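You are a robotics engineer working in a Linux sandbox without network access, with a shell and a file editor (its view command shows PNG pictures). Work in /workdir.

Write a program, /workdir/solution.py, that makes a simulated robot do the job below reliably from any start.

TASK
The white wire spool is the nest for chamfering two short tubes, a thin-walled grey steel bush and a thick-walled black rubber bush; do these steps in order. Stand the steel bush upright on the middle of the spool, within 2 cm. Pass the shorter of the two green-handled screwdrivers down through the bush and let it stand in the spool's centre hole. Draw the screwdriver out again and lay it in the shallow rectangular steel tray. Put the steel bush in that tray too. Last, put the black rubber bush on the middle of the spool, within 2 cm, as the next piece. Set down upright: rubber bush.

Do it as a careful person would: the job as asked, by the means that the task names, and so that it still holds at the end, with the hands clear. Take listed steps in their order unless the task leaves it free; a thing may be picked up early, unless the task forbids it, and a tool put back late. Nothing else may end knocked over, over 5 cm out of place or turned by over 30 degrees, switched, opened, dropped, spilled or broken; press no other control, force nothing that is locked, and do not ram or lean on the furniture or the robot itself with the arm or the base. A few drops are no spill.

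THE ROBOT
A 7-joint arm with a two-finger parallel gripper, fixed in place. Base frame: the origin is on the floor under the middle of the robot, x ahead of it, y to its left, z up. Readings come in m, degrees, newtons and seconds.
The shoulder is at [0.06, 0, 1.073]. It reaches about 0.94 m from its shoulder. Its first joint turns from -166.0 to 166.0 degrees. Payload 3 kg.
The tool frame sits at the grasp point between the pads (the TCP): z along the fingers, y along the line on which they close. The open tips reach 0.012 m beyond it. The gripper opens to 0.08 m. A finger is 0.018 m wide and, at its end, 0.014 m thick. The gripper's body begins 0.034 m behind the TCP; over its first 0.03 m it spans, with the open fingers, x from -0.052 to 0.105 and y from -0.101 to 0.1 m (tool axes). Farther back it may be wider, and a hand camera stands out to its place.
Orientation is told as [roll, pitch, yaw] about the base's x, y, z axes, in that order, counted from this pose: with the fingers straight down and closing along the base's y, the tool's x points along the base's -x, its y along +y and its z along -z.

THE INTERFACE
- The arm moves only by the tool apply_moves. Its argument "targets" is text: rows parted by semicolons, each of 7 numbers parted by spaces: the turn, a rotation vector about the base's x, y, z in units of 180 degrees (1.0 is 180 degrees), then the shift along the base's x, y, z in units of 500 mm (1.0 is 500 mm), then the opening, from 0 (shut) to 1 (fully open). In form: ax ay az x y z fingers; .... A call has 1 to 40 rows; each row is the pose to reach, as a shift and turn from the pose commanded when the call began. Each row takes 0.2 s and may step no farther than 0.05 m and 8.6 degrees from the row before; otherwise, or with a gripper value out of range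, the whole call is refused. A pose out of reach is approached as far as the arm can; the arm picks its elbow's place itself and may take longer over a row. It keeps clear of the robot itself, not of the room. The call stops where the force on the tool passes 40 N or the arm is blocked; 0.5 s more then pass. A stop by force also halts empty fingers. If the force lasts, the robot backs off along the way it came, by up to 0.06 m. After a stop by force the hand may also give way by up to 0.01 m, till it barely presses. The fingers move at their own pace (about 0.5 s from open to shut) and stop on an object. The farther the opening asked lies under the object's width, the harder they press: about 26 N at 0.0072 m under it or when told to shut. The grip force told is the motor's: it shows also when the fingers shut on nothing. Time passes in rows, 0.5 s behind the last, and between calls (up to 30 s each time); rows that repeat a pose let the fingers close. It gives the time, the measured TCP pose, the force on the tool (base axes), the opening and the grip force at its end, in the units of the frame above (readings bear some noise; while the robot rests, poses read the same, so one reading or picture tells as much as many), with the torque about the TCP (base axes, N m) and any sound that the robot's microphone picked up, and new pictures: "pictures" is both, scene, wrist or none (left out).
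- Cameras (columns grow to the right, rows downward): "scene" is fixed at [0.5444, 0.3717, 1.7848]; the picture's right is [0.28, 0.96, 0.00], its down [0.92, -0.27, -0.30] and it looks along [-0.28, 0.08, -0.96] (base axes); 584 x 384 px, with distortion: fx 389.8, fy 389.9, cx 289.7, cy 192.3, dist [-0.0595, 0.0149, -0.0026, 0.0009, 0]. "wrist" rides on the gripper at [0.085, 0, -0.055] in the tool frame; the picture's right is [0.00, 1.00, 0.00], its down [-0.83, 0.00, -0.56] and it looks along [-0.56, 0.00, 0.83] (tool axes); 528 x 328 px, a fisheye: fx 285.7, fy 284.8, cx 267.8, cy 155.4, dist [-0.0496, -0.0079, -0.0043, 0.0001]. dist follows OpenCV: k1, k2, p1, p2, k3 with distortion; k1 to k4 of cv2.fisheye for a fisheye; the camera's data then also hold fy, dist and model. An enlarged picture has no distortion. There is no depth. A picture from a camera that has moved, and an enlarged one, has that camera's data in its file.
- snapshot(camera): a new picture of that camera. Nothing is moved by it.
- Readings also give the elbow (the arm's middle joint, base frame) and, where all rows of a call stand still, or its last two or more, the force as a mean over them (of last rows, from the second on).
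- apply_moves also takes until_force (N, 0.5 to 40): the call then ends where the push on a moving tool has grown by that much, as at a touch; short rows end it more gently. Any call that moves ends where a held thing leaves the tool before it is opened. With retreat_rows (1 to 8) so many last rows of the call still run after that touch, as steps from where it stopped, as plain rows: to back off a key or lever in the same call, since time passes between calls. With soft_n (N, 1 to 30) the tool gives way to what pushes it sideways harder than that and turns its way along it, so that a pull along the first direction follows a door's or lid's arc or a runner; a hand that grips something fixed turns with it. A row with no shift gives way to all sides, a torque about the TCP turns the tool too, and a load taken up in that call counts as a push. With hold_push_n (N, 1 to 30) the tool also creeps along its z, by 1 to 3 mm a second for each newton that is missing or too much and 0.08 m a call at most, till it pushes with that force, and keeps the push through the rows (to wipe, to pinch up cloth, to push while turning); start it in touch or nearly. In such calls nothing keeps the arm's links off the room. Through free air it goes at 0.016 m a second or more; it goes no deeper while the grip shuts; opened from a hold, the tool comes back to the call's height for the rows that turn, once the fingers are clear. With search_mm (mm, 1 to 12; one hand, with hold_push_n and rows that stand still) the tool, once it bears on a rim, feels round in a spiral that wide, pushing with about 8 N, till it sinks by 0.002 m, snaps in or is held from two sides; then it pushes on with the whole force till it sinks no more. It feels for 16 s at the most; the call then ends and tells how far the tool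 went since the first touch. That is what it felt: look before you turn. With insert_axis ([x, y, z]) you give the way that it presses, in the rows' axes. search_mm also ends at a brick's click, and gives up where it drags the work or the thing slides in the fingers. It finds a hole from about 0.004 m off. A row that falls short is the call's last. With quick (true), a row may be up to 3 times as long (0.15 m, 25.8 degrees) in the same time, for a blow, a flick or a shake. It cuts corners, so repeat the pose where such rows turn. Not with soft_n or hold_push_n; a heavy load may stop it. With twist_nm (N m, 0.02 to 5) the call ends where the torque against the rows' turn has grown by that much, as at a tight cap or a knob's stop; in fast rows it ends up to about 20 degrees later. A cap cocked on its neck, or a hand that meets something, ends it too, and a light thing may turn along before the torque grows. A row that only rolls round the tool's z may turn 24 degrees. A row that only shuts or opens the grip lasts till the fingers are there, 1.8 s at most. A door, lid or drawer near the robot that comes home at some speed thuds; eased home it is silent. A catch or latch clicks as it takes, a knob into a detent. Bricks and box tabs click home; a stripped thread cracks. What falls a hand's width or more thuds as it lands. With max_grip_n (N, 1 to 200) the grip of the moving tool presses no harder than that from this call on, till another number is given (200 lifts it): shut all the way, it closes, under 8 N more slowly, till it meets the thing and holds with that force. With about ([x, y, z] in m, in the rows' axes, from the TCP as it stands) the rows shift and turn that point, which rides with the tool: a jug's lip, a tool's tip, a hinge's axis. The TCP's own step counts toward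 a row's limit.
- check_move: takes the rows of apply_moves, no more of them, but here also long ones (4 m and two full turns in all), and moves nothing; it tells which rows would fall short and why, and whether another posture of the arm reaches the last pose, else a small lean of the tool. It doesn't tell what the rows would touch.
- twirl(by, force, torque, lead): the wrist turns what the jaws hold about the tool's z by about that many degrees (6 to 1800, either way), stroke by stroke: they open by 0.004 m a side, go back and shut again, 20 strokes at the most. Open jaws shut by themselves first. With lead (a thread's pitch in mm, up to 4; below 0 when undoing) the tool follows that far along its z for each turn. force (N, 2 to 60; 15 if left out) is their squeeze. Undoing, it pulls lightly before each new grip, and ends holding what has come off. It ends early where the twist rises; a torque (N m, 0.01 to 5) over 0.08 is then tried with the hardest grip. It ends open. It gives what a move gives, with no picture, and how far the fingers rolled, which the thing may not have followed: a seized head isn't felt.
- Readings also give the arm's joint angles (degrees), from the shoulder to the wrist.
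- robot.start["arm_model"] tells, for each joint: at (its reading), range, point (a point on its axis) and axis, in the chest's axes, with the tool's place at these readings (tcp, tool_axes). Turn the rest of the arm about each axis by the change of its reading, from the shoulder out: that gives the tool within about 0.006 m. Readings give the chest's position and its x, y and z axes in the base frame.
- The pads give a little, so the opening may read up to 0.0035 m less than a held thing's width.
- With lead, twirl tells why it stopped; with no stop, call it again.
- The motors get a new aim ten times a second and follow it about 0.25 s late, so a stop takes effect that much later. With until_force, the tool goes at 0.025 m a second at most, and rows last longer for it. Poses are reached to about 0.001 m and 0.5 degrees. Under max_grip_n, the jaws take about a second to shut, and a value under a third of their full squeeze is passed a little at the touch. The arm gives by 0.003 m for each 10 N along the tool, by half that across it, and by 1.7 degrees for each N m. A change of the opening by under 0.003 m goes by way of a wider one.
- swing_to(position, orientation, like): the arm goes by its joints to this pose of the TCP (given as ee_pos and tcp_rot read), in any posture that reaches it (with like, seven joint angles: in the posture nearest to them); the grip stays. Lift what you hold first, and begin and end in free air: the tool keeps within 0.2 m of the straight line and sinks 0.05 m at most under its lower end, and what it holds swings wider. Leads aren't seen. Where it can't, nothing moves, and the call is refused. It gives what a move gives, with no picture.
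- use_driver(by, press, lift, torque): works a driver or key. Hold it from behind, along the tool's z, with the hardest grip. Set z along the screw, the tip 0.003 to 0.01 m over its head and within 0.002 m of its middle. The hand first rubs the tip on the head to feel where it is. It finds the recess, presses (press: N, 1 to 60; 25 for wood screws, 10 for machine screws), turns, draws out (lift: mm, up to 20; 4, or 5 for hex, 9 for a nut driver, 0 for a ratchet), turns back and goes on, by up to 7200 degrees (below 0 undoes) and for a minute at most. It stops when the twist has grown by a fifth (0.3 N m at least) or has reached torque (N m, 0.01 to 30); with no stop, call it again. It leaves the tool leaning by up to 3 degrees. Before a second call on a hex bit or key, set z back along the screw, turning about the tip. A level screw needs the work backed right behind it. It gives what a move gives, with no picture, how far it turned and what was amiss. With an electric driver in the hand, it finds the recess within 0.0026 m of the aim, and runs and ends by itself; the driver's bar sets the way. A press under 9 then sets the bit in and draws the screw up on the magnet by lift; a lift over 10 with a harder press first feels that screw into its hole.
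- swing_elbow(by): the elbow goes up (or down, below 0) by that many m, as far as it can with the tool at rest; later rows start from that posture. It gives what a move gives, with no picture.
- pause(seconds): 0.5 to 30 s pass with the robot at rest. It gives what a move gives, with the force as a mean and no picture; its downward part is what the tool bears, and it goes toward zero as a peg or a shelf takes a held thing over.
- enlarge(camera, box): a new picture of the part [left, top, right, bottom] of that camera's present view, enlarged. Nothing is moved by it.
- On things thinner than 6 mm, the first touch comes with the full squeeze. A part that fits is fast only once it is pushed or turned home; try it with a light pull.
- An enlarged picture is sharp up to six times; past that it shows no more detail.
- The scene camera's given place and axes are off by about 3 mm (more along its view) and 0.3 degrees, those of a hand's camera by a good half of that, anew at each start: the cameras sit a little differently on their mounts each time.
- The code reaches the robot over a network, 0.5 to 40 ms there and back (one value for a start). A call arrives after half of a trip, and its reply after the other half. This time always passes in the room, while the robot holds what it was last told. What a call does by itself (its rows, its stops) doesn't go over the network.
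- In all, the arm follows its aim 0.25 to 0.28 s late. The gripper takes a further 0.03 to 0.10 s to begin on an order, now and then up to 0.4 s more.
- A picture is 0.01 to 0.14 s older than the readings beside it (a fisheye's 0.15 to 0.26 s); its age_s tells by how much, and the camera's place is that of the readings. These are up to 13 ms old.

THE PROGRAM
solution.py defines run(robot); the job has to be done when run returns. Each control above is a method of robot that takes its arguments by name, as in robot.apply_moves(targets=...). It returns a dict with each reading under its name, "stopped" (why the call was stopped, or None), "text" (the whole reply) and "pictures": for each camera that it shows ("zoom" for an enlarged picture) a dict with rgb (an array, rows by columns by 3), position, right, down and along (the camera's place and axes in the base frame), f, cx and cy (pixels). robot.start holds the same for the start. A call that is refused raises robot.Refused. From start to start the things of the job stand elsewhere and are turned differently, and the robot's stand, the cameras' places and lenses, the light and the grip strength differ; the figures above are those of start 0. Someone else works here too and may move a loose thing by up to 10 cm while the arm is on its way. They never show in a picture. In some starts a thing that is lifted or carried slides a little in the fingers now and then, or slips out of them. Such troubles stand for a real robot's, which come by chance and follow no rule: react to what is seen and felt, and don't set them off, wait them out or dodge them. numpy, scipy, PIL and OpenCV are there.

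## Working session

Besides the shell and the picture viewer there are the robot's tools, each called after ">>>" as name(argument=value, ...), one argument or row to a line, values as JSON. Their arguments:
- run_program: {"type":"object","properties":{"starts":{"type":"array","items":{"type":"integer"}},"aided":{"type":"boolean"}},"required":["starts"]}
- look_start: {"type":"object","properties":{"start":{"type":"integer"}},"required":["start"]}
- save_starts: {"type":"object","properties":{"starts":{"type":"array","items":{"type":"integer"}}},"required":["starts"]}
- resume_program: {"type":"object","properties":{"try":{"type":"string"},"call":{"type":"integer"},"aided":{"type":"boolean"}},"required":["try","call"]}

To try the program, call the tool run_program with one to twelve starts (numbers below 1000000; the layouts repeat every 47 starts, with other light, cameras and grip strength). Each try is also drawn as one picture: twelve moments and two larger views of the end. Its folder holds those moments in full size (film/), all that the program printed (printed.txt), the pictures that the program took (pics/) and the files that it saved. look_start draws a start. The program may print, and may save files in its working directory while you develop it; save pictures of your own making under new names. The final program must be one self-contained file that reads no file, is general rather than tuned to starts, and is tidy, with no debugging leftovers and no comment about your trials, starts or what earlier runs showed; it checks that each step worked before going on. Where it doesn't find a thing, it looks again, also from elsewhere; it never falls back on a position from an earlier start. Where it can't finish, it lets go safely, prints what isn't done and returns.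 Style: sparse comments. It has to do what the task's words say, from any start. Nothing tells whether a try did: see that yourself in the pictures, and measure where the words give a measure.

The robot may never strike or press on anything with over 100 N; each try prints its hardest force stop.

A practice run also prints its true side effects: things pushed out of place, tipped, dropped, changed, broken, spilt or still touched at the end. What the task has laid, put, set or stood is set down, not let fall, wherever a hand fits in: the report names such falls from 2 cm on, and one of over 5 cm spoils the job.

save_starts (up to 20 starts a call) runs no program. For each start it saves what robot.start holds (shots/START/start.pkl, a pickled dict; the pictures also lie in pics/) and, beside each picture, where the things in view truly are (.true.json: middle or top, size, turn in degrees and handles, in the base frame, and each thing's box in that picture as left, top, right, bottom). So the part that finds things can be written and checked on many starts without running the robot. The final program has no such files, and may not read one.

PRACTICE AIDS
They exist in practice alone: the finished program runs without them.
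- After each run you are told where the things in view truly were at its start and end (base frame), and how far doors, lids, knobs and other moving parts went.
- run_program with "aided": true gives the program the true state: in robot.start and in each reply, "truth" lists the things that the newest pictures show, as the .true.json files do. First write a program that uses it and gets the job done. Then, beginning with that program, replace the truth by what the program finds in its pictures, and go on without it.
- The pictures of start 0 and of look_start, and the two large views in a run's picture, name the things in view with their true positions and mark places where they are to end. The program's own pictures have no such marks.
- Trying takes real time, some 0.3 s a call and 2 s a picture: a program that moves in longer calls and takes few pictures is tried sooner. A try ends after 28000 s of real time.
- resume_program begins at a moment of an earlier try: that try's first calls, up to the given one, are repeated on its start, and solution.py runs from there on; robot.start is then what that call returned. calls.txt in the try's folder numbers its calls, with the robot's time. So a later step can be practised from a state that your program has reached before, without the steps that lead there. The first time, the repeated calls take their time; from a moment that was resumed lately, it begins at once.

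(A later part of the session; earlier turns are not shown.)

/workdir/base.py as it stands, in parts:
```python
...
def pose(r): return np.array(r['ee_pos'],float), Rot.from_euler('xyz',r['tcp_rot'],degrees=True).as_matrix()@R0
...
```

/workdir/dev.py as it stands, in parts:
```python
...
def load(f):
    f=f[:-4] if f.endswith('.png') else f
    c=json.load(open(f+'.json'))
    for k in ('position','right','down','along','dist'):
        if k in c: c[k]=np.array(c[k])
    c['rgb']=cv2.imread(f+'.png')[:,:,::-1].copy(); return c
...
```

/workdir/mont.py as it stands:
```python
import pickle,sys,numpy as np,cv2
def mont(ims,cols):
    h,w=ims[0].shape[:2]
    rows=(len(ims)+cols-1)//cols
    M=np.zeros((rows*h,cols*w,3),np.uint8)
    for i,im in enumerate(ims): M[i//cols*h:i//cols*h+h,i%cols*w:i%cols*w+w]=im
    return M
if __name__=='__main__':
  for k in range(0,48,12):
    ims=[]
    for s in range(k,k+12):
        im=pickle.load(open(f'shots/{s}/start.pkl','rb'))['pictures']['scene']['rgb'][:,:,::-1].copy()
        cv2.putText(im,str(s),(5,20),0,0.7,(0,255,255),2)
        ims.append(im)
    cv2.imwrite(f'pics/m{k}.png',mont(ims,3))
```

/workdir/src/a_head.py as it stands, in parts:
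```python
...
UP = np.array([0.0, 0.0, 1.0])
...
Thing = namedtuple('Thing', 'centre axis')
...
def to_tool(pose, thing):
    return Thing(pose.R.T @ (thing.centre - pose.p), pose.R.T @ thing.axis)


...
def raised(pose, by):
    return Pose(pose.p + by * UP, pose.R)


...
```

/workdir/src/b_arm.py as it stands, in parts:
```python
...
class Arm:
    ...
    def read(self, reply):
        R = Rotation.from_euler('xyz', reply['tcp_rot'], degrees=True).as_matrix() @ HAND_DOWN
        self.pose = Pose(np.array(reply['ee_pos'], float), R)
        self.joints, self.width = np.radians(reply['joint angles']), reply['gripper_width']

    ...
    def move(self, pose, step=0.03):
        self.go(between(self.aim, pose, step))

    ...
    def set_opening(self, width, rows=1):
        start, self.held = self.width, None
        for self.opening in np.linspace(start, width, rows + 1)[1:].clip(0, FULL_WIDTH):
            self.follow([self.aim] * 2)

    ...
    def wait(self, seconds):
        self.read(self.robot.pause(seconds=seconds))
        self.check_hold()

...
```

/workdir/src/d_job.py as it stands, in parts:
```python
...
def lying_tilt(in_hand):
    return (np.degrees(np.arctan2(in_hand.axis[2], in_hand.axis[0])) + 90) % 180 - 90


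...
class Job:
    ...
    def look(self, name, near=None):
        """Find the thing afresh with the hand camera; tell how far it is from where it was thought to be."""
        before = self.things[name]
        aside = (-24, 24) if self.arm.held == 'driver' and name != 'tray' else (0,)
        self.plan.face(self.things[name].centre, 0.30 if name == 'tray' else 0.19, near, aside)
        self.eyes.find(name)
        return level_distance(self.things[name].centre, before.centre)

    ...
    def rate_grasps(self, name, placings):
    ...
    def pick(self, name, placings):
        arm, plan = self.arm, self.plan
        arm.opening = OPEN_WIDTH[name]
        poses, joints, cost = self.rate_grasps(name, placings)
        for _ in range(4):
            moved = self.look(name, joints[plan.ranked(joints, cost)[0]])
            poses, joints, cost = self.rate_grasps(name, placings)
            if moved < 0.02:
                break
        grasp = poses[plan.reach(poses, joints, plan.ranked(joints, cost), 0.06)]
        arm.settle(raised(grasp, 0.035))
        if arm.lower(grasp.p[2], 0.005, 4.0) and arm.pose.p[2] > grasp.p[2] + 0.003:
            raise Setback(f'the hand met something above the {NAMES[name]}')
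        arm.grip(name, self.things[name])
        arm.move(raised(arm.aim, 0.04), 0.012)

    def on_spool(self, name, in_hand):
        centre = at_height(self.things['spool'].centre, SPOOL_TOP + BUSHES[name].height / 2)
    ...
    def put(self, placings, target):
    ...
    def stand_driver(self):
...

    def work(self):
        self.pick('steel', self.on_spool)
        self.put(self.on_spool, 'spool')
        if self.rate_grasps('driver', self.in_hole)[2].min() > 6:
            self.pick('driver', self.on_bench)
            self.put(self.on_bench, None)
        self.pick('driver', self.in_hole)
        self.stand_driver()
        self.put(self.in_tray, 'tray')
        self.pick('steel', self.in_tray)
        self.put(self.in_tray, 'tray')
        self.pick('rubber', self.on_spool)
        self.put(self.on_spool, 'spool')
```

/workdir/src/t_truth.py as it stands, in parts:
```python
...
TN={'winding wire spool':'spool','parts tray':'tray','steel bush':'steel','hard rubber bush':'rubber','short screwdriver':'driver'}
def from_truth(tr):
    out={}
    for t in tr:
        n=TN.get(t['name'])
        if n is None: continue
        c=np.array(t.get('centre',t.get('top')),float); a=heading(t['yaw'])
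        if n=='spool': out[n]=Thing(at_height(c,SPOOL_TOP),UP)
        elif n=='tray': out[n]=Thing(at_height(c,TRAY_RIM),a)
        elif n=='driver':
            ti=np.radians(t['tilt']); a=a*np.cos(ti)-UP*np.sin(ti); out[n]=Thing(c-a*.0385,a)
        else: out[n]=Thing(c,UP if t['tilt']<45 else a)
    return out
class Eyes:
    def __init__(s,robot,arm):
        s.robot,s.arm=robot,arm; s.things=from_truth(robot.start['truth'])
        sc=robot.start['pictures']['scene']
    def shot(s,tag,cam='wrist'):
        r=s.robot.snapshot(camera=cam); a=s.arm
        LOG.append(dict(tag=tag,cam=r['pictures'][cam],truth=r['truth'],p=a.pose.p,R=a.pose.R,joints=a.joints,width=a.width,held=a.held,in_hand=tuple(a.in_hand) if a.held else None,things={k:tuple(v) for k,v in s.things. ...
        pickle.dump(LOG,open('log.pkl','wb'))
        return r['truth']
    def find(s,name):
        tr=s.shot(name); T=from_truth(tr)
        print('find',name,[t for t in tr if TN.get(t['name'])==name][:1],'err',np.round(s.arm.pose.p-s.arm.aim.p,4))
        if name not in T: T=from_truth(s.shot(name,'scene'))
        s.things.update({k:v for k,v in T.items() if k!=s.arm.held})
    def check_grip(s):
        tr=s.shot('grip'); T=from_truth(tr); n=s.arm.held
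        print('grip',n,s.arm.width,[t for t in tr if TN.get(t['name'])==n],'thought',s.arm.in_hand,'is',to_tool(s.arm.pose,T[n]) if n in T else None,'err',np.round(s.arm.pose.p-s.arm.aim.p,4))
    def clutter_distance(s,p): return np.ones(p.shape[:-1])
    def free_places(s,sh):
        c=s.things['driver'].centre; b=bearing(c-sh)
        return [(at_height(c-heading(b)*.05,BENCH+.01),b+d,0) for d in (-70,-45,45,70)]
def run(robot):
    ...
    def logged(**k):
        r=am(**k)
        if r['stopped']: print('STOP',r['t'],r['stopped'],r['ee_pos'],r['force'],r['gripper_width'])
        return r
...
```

```bash
cd /workdir; cut -c1-330 runs/007_start0/printed.txt | head -12; tail -12 runs/007_start0/calls.txt; ls runs/007_start0 runs/007_start0/film
```

```text
find steel [{'name': 'steel bush', 'centre': [0.121, 0.771, 0.77], 'size': [0.033, 0.031, 0.02], 'yaw': -105.0, 'tilt': 0, 'foot_top_z': [0.76, 0.78]}] err [ 0.0008 -0.0004 -0.0011]
find spool [{'name': 'winding wire spool', 'centre': [0.343, 0.432, 0.787], 'size': [0.112, 0.107, 0.055], 'yaw': -9.0, 'tilt': 0, 'foot_top_z': [0.76, 0.815]}] err [ 0.0004 -0.0001 -0.0007]
grip steel 0.0312 [{'name': 'steel bush', 'centre': [0.342, 0.431, 0.874], 'size': [0.033, 0.031, 0.02], 'yaw': -131.0, 'tilt': 0, 'foot_top_z': [0.864, 0.884]}] thought Thing(centre=array([ 0.0004, -0.    ,  0.0046]), axis=array([ 0.0017, -0.    , -1.    ])) is Thing(centre=array([ 0.0005, -0.0001,  0.0049]), axis=array([ 0.001
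STOP 28.2 stopped in row 14: the force on the tool changed by as much as was asked; the commanded pose now lies on the row's line, as far along as the tool got [0.3442, 0.4332, 0.8297] [-0.2, 0.8, -0.1] 0.0312
touch steel [0.0008 0.0011 0.0001]
find steel [{'name': 'steel bush', 'centre': [0.344, 0.433, 0.825], 'size': [0.033, 0.031, 0.02], 'yaw': -131.0, 'tilt': 0, 'foot_top_z': [0.815, 0.835]}] err [-0.0002 -0.0009  0.001 ]
find driver [{'name': 'short screwdriver', 'centre': [0.016, 0.673, 0.77], 'size': [0.123, 0.02, 0.02], 'yaw': -6.0, 'tilt': 0, 'foot_top_z': [0.76, 0.78]}] err [-0.0003  0.0002 -0.0004]
STOP 57.1 stopped in row 23: the held thing left the tool; the commanded pose is now the measured one [0.2301, 0.5636, 0.903] [3.0, -1.8, 1.1] 0.0002
SETBACK the short screwdriver slipped out of the fingers
[{'name': 'steel bush', 'centre': [0.344, 0.433, 0.825], 'size': [0.033, 0.031, 0.02], 'yaw': -131.0, 'tilt': 0, 'foot_top_z': [0.815, 0.835]}, {'name': 'winding wire spool', 'centre': [0.343, 0.432, 0.787], 'size': [0.112, 0.107, 0.055], 'yaw': -9.0, 'tilt': 0, 'foot_top_z': [0.76, 0.815]}, {'name': 'short screwdriver', 'centre
31 43.6 s snapshot
32 44.0 s check_move
33 45.5 s apply_moves
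34 46.7 s apply_moves
35 48.8 s apply_moves
36 50.4 s apply_moves
37 51.9 s apply_moves
38 52.1 s check_move
39 57.1 s apply_moves
40 59.6 s pause
41 59.7 s snapshot
42 59.7 s snapshot
runs/007_start0:
calls.txt
film
film.png
log.pkl
pics
printed.txt
solution.py

runs/007_start0/film:
00_0s.png
01_6s.png
02_13s.png
03_21s.png
04_28s.png
05_34s.png
06_40s.png
07_46s.png
08_52s.png
09_57s.png
10_60s.png
11_60s.png
```

View /workdir/runs/007_start0/film.png

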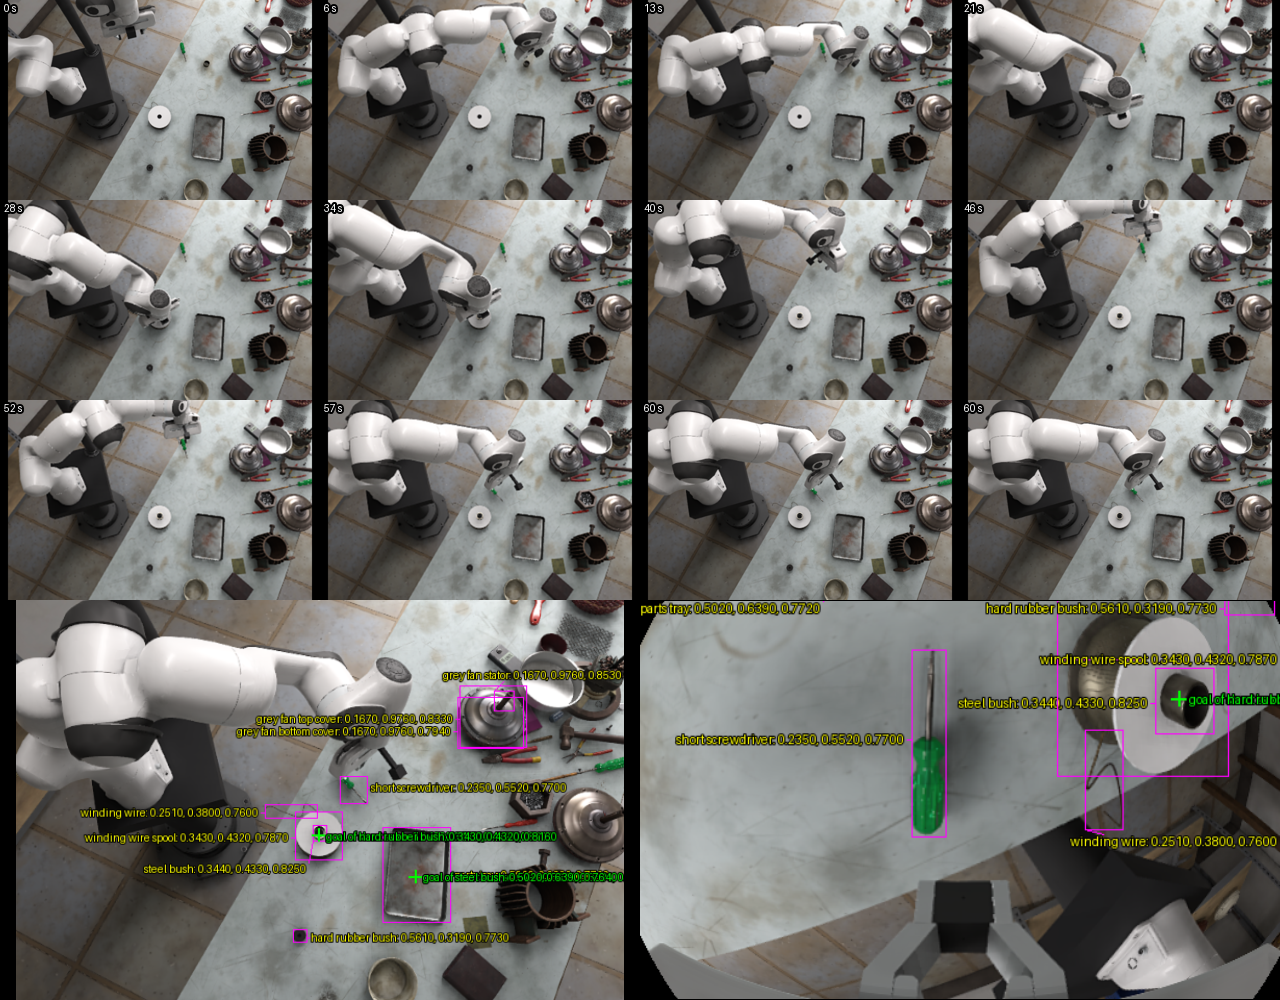

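```bash
cd /workdir/src; python3 - <<'E'
s=open('d_job.py').read()
i=s.index('    def work(self):')
s=s[:i]+'''    def work(self):
        def steel():
            self.pick('steel', self.on_spool)
            self.put(self.on_spool, 'spool')
        def driver():
            self.look('driver')
            if self.rate_grasps('driver', self.in_hole)[2].min() > 6:
                self.pick('driver', self.on_bench)
                self.put(self.on_bench, None)
            self.pick('driver', self.in_hole)
            self.stand_driver()
        def lay():
            if not self.arm.held: self.pick('driver', self.in_tray)
            self.put(self.in_tray, 'tray')
        def clear():
            self.pick('steel', self.in_tray)
            self.put(self.in_tray, 'tray')
        def rubber():
            self.pick('rubber', self.on_spool)
            self.put(self.on_spool, 'spool')
        for step in (steel, driver, lay, clear, rubber):
            for k in range(3):
                try:
                    step(); break
                except Setback as e:
                    print('SETBACK', step.__name__, e, self.arm.pose.p)
                    if self.arm.held: return
                    self.arm.wait(2)
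                    self.arm.set_opening(0.06)
                    self.arm.move(raised(self.arm.aim, 0.05))
                    self.eyes.things.update(from_truth(self.eyes.shot('after', 'scene')))
            else: return
'''
s=s.replace("        arm.move(raised(arm.aim, 0.04), 0.012)\n","        arm.move(raised(arm.aim, 0.04), 0.012)\n        self.eyes.check_grip()\n")
open('d_job.py','w').write(s)
s=open('t_truth.py').read()
s=s.replace("ti=np.radians(t['tilt']); a=a*np.cos(ti)-UP*np.sin(ti); out[n]=Thing(c-a*.0385,a)","out[n]=Thing(c-a*.0385,a)")
s=s.replace("print('find',name,[t for t in tr if TN.get(t['name'])==name][:1],'err',np.round(s.arm.pose.p-s.arm.aim.p,4))","print('find',name,brief(tr,name),'moved',T[name].centre-s.things[name].centre if name in T else None)")
s=s.replace("print('grip',n,s.arm.width,[t for t in tr if TN.get(t['name'])==n],'thought',s.arm.in_hand,'is',to_tool(s.arm.pose,T[n]) if n in T else None,'err',np.round(s.arm.pose.p-s.arm.aim.p,4))",
"""mid=s.arm.in_hand.centre+(.0385*s.arm.in_hand.axis if n=='driver' else 0)
        t=[t for t in tr if TN.get(t['name'])==n]
        print('grip',n,s.arm.width,brief(tr,n),'lying tilt %.1f'%lying_tilt(s.arm.in_hand),'off (room)',t[0]['centre']-(s.arm.pose.p+s.arm.pose.R@mid) if t else None)""")
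s=s.replace("class Eyes:","""def brief(tr,n):
    return [[t.get(k) for k in ('centre','yaw','tilt','foot_top_z')] for t in tr if TN.get(t['name'])==n][-1:]
class Eyes:""")
s=s.replace("r['stopped'],r['ee_pos']","r['stopped'][:60],r['ee_pos']")
open('t_truth.py','w').write(s)
E
cd ..; cat src/a_head.py src/b_arm.py src/d_job.py src/t_truth.py > solution.py; python3 -c "import solution"
```

```text
(no output)
```

>>> run_program(
  starts=[0,1],
  aided=true,
)

```text
start 0: the program ran to its end; ended at 231 s after 182 calls; force stops 0; side effects: none; picture: runs/008_start0/film.png
truly, at the start (base frame, m): steel bush middle [0.121, 0.771, 0.77], turned -105.0 degrees; winding wire spool middle [0.343, 0.432, 0.787], turned -9.0 degrees; short screwdriver middle [0.016, 0.673, 0.77], turned -6.0 degrees; parts tray top [0.502, 0.639, 0.764], turned 156.0 degrees; hard rubber bush middle [0.561, 0.319, 0.773], turned 148.0 degrees; winding wire middle [0.251, 0.38, 0.76]
truly, at the end (base frame, m): steel bush middle [0.502, 0.638, 0.774], turned -123.0 degrees; winding wire spool middle [0.343, 0.432, 0.787], turned -9.0 degrees; short screwdriver middle [0.44, 0.661, 0.774], turned 61.0 degrees; parts tray top [0.502, 0.639, 0.764], turned 156.0 degrees; hard rubber bush middle [0.344, 0.43, 0.828], turned 163.0 degrees; winding wire middle [0.251, 0.38, 0.76]; parts tray middle [0.502, 0.639, 0.772], turned 156.0 degrees; plastic tub middle [0.714, 0.488, 0.803], turned 135.0 degrees
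truly, parts that move: combination pliers handle turns from 0 (shut) to 32 (open) degrees: 0 at the start, 0 to 0 on the way, 0 at the end; tare key slides from 0 (shut) to 2 (open) mm: -0 at the start, -0 to -0 on the way, -0 at the end
-0.0005]
find spool [[[0.343, 0.432, 0.787], -9.0, 0, [0.76, 0.815]]] moved [0. 0. 0.]
grip driver 0.0191 [[[0.343, 0.433, 0.921], -85.0, 90, [0.86, 0.982]]] lying tilt 34.9 off (room) [-0.0002 -0.0002 -0.0004]
STOP 126.2 stopped in row 22: the force on the tool changed by as much  [0.3508, 0.431, 0.8624] [-0.1, 0.0, -0.5] 0.0191
touch driver True [ 0.0002  0.0004 -0.0001]
grip driver 0.0191 [[[0.343, 0.433, 0.821], -83.0, 90, [0.76, 0.883]]] lying tilt 34.9 off (room) [-0.0003 -0.0005 -0.0004]
find driver [[[0.345, 0.435, 0.821], -131.0, 92, [0.759, 0.883]]] moved [ 0.027   0.0302 -0.0389]
grip driver 0.019 [[[0.343, 0.434, 0.918], -151.0, 91, [0.857, 0.98]]] lying tilt -55.7 off (room) [ 0.0223 -0.0091 -0.0001]
find tray [[[0.502, 0.639, 0.772], 156.0, 0, [0.76, 0.785]]] moved [0. 0. 0.]
grip driver 0.019 [[[0.545, 0.609, 0.825], 159.0, 91, [0.763, 0.887]]] lying tilt -55.7 off (room) [ 0.0159 -0.0196 -0.0001]
STOP 157.7 stopped in row 4: the force on the tool changed by as much a [0.5522, 0.6021, 0.833] [-0.2, 0.7, 0.8] 0.0192
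touch driver [ 0.0018 -0.0005  0.0173]
find driver [[[0.44, 0.661, 0.774], 61.0, 45, [0.76, 0.788]]] moved [-0.1357  0.0293 -0.0176]
find steel [[[0.344, 0.434, 0.825], -121.0, 0, [0.815, 0.835]]] moved [0. 0. 0.]
grip steel 0.0321 [[[0.343, 0.434, 0.864], -121.0, 0, [0.854, 0.874]]] lying tilt 89.9 off (room) [-0.0002  0.0004 -0.0008]
find tray [[[0.502, 0.639, 0.772], 156.0, 0, [0.76, 0.785]]] moved [0. 0. 0.]
grip steel 0.0324 [[[0.501, 0.639, 0.822], -119.0, 0, [0.811, 0.832]]] lying tilt 89.9 off (room) [-0.0002  0.0002  0.0001]
STOP 194.5 stopped in row 13: the force on the tool changed by as much  [0.5022, 0.6375, 0.7798] [-0.5, 0.5, 0.9] 0.0323
touch steel [-0.0002 -0.0013  0.0003]
find steel [[[0.502, 0.638, 0.774], -123.0, 0, [0.764, 0.784]]] moved [ 0.      0.0004 -0.0012]
find rubber [[[0.561, 0.319, 0.773], 148.0, 0, [0.76, 0.786]]] moved [0. 0. 0.]
grip rubber 0.0296 [[[0.56, 0.319, 0.813], 148.0, 0, [0.8, 0.826]]] lying tilt 89.8 off (room) [-0.0004  0.0001  0.0002]
find spool [[[0.343, 0.432, 0.787], -9.0, 0, [0.76, 0.815]]] moved [0. 0. 0.]
grip rubber 0.0296 [[[0.343, 0.433, 0.879], 163.0, 0, [0.866, 0.892]]] lying tilt 89.8 off (room) [ 0.0002 -0.     -0.0005]
STOP 225.0 stopped in row 14: the force on the tool changed by as much  [0.3447, 0.4294, 0.8334] [-0.7, -1.1, 1.5] 0.0296
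touch rubber [ 0.001  -0.0019 -0.0001]
find rubber [[[0.344, 0.43, 0.828], 163.0, 0, [0.815, 0.841]]] moved [-0.0001 -0.0002  0.0001]

start 1: the program ran to its end; ended at 134 s after 116 calls; force stops 0; side effects: none; picture: runs/008_start1/film.png
truly, at the start (base frame, m): steel bush middle [0.634, 0.164, 0.77], turned -46.0 degrees; winding wire spool middle [0.517, 0.212, 0.788], turned 0.0 degrees; short screwdriver middle [0.532, 0.475, 0.77], turned 116.0 degrees; parts tray top [0.781, 0.119, 0.764], turned 2.0 degrees; hard rubber bush middle [0.407, 0.016, 0.773], turned 24.0 degrees
truly, at the end (base frame, m): steel bush middle [0.509, 0.214, 0.826], turned -19.0 degrees; winding wire spool middle [0.517, 0.212, 0.788], turned 0.0 degrees; short screwdriver middle [0.589, 0.134, 0.821], turned 27.0 degrees; parts tray top [0.781, 0.119, 0.764], turned 2.0 degrees; hard rubber bush middle [0.407, 0.016, 0.773], turned 24.0 degrees; winding wire middle [0.532, 0.278, 0.77]; parts tray middle [0.781, 0.119, 0.772], turned 2.0 degrees; plastic tub middle [0.8, -0.21, 0.803], turned 90.0 degrees; slot insulating paper middle [0.95, -0.012, 0.76], its own corners [[0.996, -0.027, 0.76], [0.955, 0.036, 0.76], [0.904, 0.003, 0.76], [0.945, -0.059, 0.76]], 100% lying open; thin screwdriver middle [0.921, 0.276, 0.766], turned -143.0 degrees
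truly, parts that move: combination pliers handle turns from 0 (shut) to 32 (open) degrees: 0 at the start, 0 to 0 on the way, 0 at the end; tare key slides from 0 (shut) to 2 (open) mm: -0 at the start, -0 to -0 on the way, -0 at the end
 24, 25, 26 (row 22: joint 7 at its end (1 is at the shoulder); short by 0.002 m and 99.0 degrees; another posture of the arm reaches the last pose)
CHECK would fall short: row 24, 25, 26, 27, 28, 29, 30, 31, 32, 33, 34 (row 24: joint 7 at its end (1 is at the shoulder); short by 0.005 m and 93.0 degrees; another posture of the arm reaches the last pose)
CHECK would fall short: row 24, 25, 26, 27, 28, 29, 30 (row 24: joint 7 at its end (1 is at the shoulder); short by 0.003 m and 85.0 degrees; another posture of the arm reaches the last pose)
CHECK would fall short: row 24, 25, 26, 27, 28, 29, 30, 31, 32 (row 24: joint 7 at its end (1 is at the shoulder); short by 0.002 m and 88.0 degrees; another posture of the arm reaches the last pose)
CHECK would fall short: row 22, 23, 24 (row 22: joint 7 at its end (1 is at the shoulder); short by 0.002 m and 94.0 degrees; another posture of the arm reaches the last pose)
CHECK would fall short: row 24, 25, 26, 27, 28, 29, 30, 31, 32, 33, 34 (row 24: joint 7 at its end (1 is at the shoulder); short by 0.003 m and 93.0 degrees; another posture of the arm reaches the last pose)
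CHECK would fall short: row 22, 23, 24, 25, 26, 27, 28, 29, 30, 31, 32, 33 (row 22: joint 7 at its end (1 is at the shoulder); short by 0.002 m and 102.0 degrees; another posture of the arm reaches the last pose)
find spool [[[0.517, 0.212, 0.788], 0.0, 1, [0.76, 0.817]]] moved [0. 0. 0.]
grip driver 0.019 [[[0.513, 0.216, 0.922], 143.0, 95, [0.86, 0.984]]] lying tilt 35.2 off (room) [-0.0043  0.0032 -0.0002]
STOP 73.5 stopped in row 18: the force on the tool changed by as much  [0.524, 0.2057, 0.9191] [-0.2, -1.2, 0.5] 0.019
touch driver True [-0.     -0.0004  0.056 ]
grip driver 0.019 [[[0.512, 0.215, 0.877], 143.0, 95, [0.815, 0.939]]] lying tilt 35.2 off (room) [-0.0049  0.0034 -0.0005]
find driver [[[0.589, 0.134, 0.821], 71.0, 90, [0.76, 0.882]]] moved [ 0.0596 -0.1141 -0.0957]
SETBACK driver the fingers did not get the short screwdriver [0.5243 0.2059 0.9199]
find driver [[[0.589, 0.134, 0.821], 27.0, 90, [0.76, 0.882]]] moved [0. 0. 0.]
find driver [[[0.589, 0.134, 0.821], 27.0, 90, [0.76, 0.882]]] moved [0. 0. 0.]
SETBACK driver the fingers did not get the short screwdriver [0.5536 0.1155 0.8201]
find driver [[[0.589, 0.134, 0.821], 27.0, 90, [0.76, 0.882]]] moved [0. 0. 0.]
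find driver [[[0.589, 0.134, 0.821], 27.0, 90, [0.76, 0.882]]] moved [0. 0. 0.]
SETBACK driver the fingers did not get the short screwdriver [0.5535 0.1155 0.8211]
```

```bash
cd /workdir; for d in $(ls -d runs/* | tail -2); do echo == $d; cut -c1-200 $d/printed.txt; done
```

```text
== runs/008_start0
find steel [[[0.121, 0.771, 0.77], -105.0, 0, [0.76, 0.78]]] moved [0. 0. 0.]
grip steel 0.0318 [[[0.119, 0.771, 0.809], -106.0, 0, [0.799, 0.819]]] lying tilt -89.8 off (room) [-0.0001 -0.0002 -0.0001]
find spool [[[0.343, 0.432, 0.787], -9.0, 0, [0.76, 0.815]]] moved [0. 0. 0.]
grip steel 0.0318 [[[0.342, 0.431, 0.874], -121.0, 0, [0.863, 0.884]]] lying tilt -89.8 off (room) [0.0007 0.0003 0.0002]
STOP 28.2 stopped in row 14: the force on the tool changed by as much  [0.3433, 0.4336, 0.8297] [-0.6, 0.0, 0.2] 0.0318
touch steel [ 0.0003  0.0016 -0.0001]
find steel [[[0.343, 0.434, 0.825], -121.0, 0, [0.815, 0.835]]] moved [-0.0003  0.0002 -0.0006]
find driver [[[0.016, 0.673, 0.77], -6.0, 0, [0.76, 0.78]]] moved [0. 0. 0.]
find driver [[[0.016, 0.673, 0.77], -6.0, 0, [0.76, 0.78]]] moved [0. 0. 0.]
SETBACK driver the fingers did not get the short screwdriver [-0.0237  0.6784  0.7779]
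find driver [[[0.081, 0.712, 0.77], -6.0, 0, [0.76, 0.78]]] moved [0. 0. 0.]
find driver [[[0.081, 0.712, 0.77], -6.0, 0, [0.76, 0.78]]] moved [0. 0. 0.]
grip driver 0.0192 [[[0.081, 0.713, 0.81], -6.0, 0, [0.8, 0.82]]] lying tilt 35.0 off (room) [0.0002 0.0001 0.0003]
STOP 78.9 stopped in row 18: the held thing left the tool; the command [0.227, 0.6148, 0.8955] [0.5, -0.6, 0.8] 0.0
SETBACK driver the short screwdriver slipped out of the fingers [0.227  0.6148 0.8955]
find driver [[[0.215, 0.602, 0.77], 21.0, 90, [0.76, 0.78]]] moved [0. 0. 0.]
find driver [[[0.215, 0.602, 0.77], 21.0, 90, [0.76, 0.78]]] moved [0. 0. 0.]
grip driver 0.0191 [[[0.217, 0.604, 0.808], 20.0, 90, [0.798, 0.818]]] lying tilt 34.9 off (room) [ 0.0008  0.0001 -0.0005]
find spool [[[0.343, 0.432, 0.787], -9.0, 0, [0.76, 0.815]]] moved [0. 0. 0.]
grip driver 0.0191 [[[0.343, 0.433, 0.921], -85.0, 90, [0.86, 0.982]]] lying tilt 34.9 off (room) [-0.0002 -0.0002 -0.0004]
STOP 126.2 stopped in row 22: the force on the tool changed by as much  [0.3508, 0.431, 0.8624] [-0.1, 0.0, -0.5] 0.0191
touch driver True [ 0.0002  0.0004 -0.0001]
grip driver 0.0191 [[[0.343, 0.433, 0.821], -83.0, 90, [0.76, 0.883]]] lying tilt 34.9 off (room) [-0.0003 -0.0005 -0.0004]
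find driver [[[0.345, 0.435, 0.821], -131.0, 92, [0.759, 0.883]]] moved [ 0.027   0.0302 -0.0389]
grip driver 0.019 [[[0.343, 0.434, 0.918], -151.0, 91, [0.857, 0.98]]] lying tilt -55.7 off (room) [ 0.0223 -0.0091 -0.0001]
find tray [[[0.502, 0.639, 0.772], 156.0, 0, [0.76, 0.785]]] moved [0. 0. 0.]
grip driver 0.019 [[[0.545, 0.609, 0.825], 159.0, 91, [0.763, 0.887]]] lying tilt -55.7 off (room) [ 0.0159 -0.0196 -0.0001]
STOP 157.7 stopped in row 4: the force on the tool changed by as much a [0.5522, 0.6021, 0.833] [-0.2, 0.7, 0.8] 0.0192
touch driver [ 0.0018 -0.0005  0.0173]
find driver [[[0.44, 0.661, 0.774], 61.0, 45, [0.76, 0.788]]] moved [-0.1357  0.0293 -0.0176]
find steel [[[0.344, 0.434, 0.825], -121.0, 0, [0.815, 0.835]]] moved [0. 0. 0.]
grip steel 0.0321 [[[0.343, 0.434, 0.864], -121.0, 0, [0.854, 0.874]]] lying tilt 89.9 off (room) [-0.0002  0.0004 -0.0008]
find tray [[[0.502, 0.639, 0.772], 156.0, 0, [0.76, 0.785]]] moved [0. 0. 0.]
grip steel 0.0324 [[[0.501, 0.639, 0.822], -119.0, 0, [0.811, 0.832]]] lying tilt 89.9 off (room) [-0.0002  0.0002  0.0001]
STOP 194.5 stopped in row 13: the force on the tool changed by as much  [0.5022, 0.6375, 0.7798] [-0.5, 0.5, 0.9] 0.0323
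touch steel [-0.0002 -0.0013  0.0003]
find steel [[[0.502, 0.638, 0.774], -123.0, 0, [0.764, 0.784]]] moved [ 0.      0.0004 -0.0012]
find rubber [[[0.561, 0.319, 0.773], 148.0, 0, [0.76, 0.786]]] moved [0. 0. 0.]
grip rubber 0.0296 [[[0.56, 0.319, 0.813], 148.0, 0, [0.8, 0.826]]] lying tilt 89.8 off (room) [-0.0004  0.0001  0.0002]
find spool [[[0.343, 0.432, 0.787], -9.0, 0, [0.76, 0.815]]] moved [0. 0. 0.]
grip rubber 0.0296 [[[0.343, 0.433, 0.879], 163.0, 0, [0.866, 0.892]]] lying tilt 89.8 off (room) [ 0.0002 -0.     -0.0005]
STOP 225.0 stopped in row 14: the force on the tool changed by as much  [0.3447, 0.4294, 0.8334] [-0.7, -1.1, 1.5] 0.0296
touch rubber [ 0.001  -0.0019 -0.0001]
find rubber [[[0.344, 0.43, 0.828], 163.0, 0, [0.815, 0.841]]] moved [-0.0001 -0.0002  0.0001]
== runs/008_start1
find steel [[[0.634, 0.164, 0.77], -46.0, 0, [0.76, 0.78]]] moved [0. 0. 0.]
grip steel 0.0323 [[[0.634, 0.164, 0.81], -46.0, 0, [0.8, 0.82]]] lying tilt -77.9 off (room) [-0.      0.0001 -0.0004]
find spool [[[0.517, 0.212, 0.788], 0.0, 1, [0.76, 0.816]]] moved [0. 0. 0.]
grip steel 0.0323 [[[0.517, 0.211, 0.876], -32.0, 0, [0.866, 0.886]]] lying tilt -77.9 off (room) [ 0.0002  0.0002 -0.0002]
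STOP 27.4 stopped in row 13: the force on the tool changed by as much  [0.5165, 0.2123, 0.8329] [0.4, 0.5, 2.0] 0.0323
touch steel [-0.0004  0.0004  0.0009]
find steel [[[0.517, 0.212, 0.826], -32.0, 1, [0.815, 0.836]]] moved [ 0.0002 -0.0002 -0.001 ]
find driver [[[0.532, 0.475, 0.77], 116.0, 0, [0.76, 0.78]]] moved [0. 0. 0.]
find driver [[[0.532, 0.475, 0.77], 116.0, 0, [0.76, 0.78]]] moved [0. 0. 0.]
grip driver 0.0192 [[[0.531, 0.473, 0.808], 115.0, 0, [0.798, 0.818]]] lying tilt 35.2 off (room) [ 0.0009 -0.0009 -0.0004]
CHECK would fall short: row 22, 23, 24, 25, 26, 27, 28, 29, 30 (row 22: joint 7 at its end (1 is at the shoulder); short by 0.002 m and 99.0 degrees; another posture of the arm reaches the last pose)
CHECK would fall short: row 22, 23, 24, 25, 26, 27, 28 (row 22: joint 7 at its end (1 is at the shoulder); short by 0.002 m and 99.0 degrees; another posture of the arm reaches the last pose)
CHECK would fall short: row 22, 23, 24, 25, 26, 27, 28, 29, 30, 31, 32 (row 22: joint 7 at its end (1 is at the shoulder); short by 0.002 m and 103.0 degrees; another posture of the arm reaches the la
CHECK would fall short: row 22, 23, 24, 25, 26 (row 22: joint 7 at its end (1 is at the shoulder); short by 0.002 m and 99.0 degrees; another posture of the arm reaches the last pose)
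CHECK would fall short: row 24, 25, 26, 27, 28, 29, 30, 31, 32, 33, 34 (row 24: joint 7 at its end (1 is at the shoulder); short by 0.005 m and 93.0 degrees; another posture of the arm reaches the las
CHECK would fall short: row 24, 25, 26, 27, 28, 29, 30 (row 24: joint 7 at its end (1 is at the shoulder); short by 0.003 m and 85.0 degrees; another posture of the arm reaches the last pose)
CHECK would fall short: row 24, 25, 26, 27, 28, 29, 30, 31, 32 (row 24: joint 7 at its end (1 is at the shoulder); short by 0.002 m and 88.0 degrees; another posture of the arm reaches the last pose)
CHECK would fall short: row 22, 23, 24 (row 22: joint 7 at its end (1 is at the shoulder); short by 0.002 m and 94.0 degrees; another posture of the arm reaches the last pose)
CHECK would fall short: row 24, 25, 26, 27, 28, 29, 30, 31, 32, 33, 34 (row 24: joint 7 at its end (1 is at the shoulder); short by 0.003 m and 93.0 degrees; another posture of the arm reaches the las
CHECK would fall short: row 22, 23, 24, 25, 26, 27, 28, 29, 30, 31, 32, 33 (row 22: joint 7 at its end (1 is at the shoulder); short by 0.002 m and 102.0 degrees; another posture of the arm reaches th
find spool [[[0.517, 0.212, 0.788], 0.0, 1, [0.76, 0.817]]] moved [0. 0. 0.]
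grip driver 0.019 [[[0.513, 0.216, 0.922], 143.0, 95, [0.86, 0.984]]] lying tilt 35.2 off (room) [-0.0043  0.0032 -0.0002]
STOP 73.5 stopped in row 18: the force on the tool changed by as much  [0.524, 0.2057, 0.9191] [-0.2, -1.2, 0.5] 0.019
touch driver True [-0.     -0.0004  0.056 ]
grip driver 0.019 [[[0.512, 0.215, 0.877], 143.0, 95, [0.815, 0.939]]] lying tilt 35.2 off (room) [-0.0049  0.0034 -0.0005]
find driver [[[0.589, 0.134, 0.821], 71.0, 90, [0.76, 0.882]]] moved [ 0.0596 -0.1141 -0.0957]
SETBACK driver the fingers did not get the short screwdriver [0.5243 0.2059 0.9199]
find driver [[[0.589, 0.134, 0.821], 27.0, 90, [0.76, 0.882]]] moved [0. 0. 0.]
find driver [[[0.589, 0.134, 0.821], 27.0, 90, [0.76, 0.882]]] moved [0. 0. 0.]
SETBACK driver the fingers did not get the short screwdriver [0.5536 0.1155 0.8201]
find driver [[[0.589, 0.134, 0.821], 27.0, 90, [0.76, 0.882]]] moved [0. 0. 0.]
find driver [[[0.589, 0.134, 0.821], 27.0, 90, [0.76, 0.882]]] moved [0. 0. 0.]
SETBACK driver the fingers did not get the short screwdriver [0.5535 0.1155 0.8211]
```

```bash
cd /workdir; ls src runs; cat > logv.py <<'E'
import pickle,sys,cv2,numpy as np
from mont import mont
def sheet(run,idx=None,cols=4,out='pics/a.png'):
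    L=pickle.load(open(f'runs/{run}/log.pkl','rb')); ims=[]
    for i,e in enumerate(L):
        if e['cam']['rgb'].shape[0]!=328 or (idx and i not in idx): continue
        im=e['cam']['rgb'][:,:,::-1].copy(); cv2.putText(im,f"{i} {e['tag']} {e['held']}",(25,20),0,.6,(0,255,255),2); ims.append(im)
    cv2.imwrite(out,mont(ims,cols))
if __name__=='__main__': sheet(sys.argv[1],[int(a) for a in sys.argv[2:]],3)
E
python3 - <<'E'
import pickle
for r in ('008_start0','008_start1'):
    L=pickle.load(open(f'/workdir/runs/{r}/log.pkl','rb')); print([(i,e['tag'],e['held']) for i,e in enumerate(L)])
E
python3 logv.py 008_start0 0 1 2 4 5 10 15 16 17 18 19 27
```

```text
runs:
004_start0
005_start0
006_start0
007_start0
008_start0
008_start1

src:
a_head.py
b_arm.py
d_job.py
t_truth.py
[(0, 'steel', None), (1, 'grip', 'steel'), (2, 'spool', 'steel'), (3, 'grip', 'steel'), (4, 'steel', None), (5, 'driver', None), (6, 'driver', None), (7, 'after', None), (8, 'driver', None), (9, 'driver', None), (10, 'grip', 'driver'), (11, 'after', None), (12, 'driver', None), (13, 'driver', None), (14, 'grip', 'driver'), (15, 'spool', 'driver'), (16, 'grip', 'driver'), (17, 'grip', 'driver'), (18, 'driver', None), (19, 'grip', 'driver'), (20, 'tray', 'driver'), (21, 'grip', 'driver'), (22, 'driver', None), (23, 'steel', None), (24, 'grip', 'steel'), (25, 'tray', 'steel'), (26, 'grip', 'steel'), (27, 'steel', None), (28, 'rubber', None), (29, 'grip', 'rubber'), (30, 'spool', 'rubber'), (31, 'grip', 'rubber'), (32, 'rubber', None)]
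[(0, 'steel', None), (1, 'grip', 'steel'), (2, 'spool', 'steel'), (3, 'grip', 'steel'), (4, 'steel', None), (5, 'driver', None), (6, 'driver', None), (7, 'grip', 'driver'), (8, 'spool', 'driver'), (9, 'grip', 'driver'), (10, 'grip', 'driver'), (11, 'driver', None), (12, 'after', None), (13, 'driver', None), (14, 'driver', None), (15, 'after', None), (16, 'driver', None), (17, 'driver', None), (18, 'after', None)]
```

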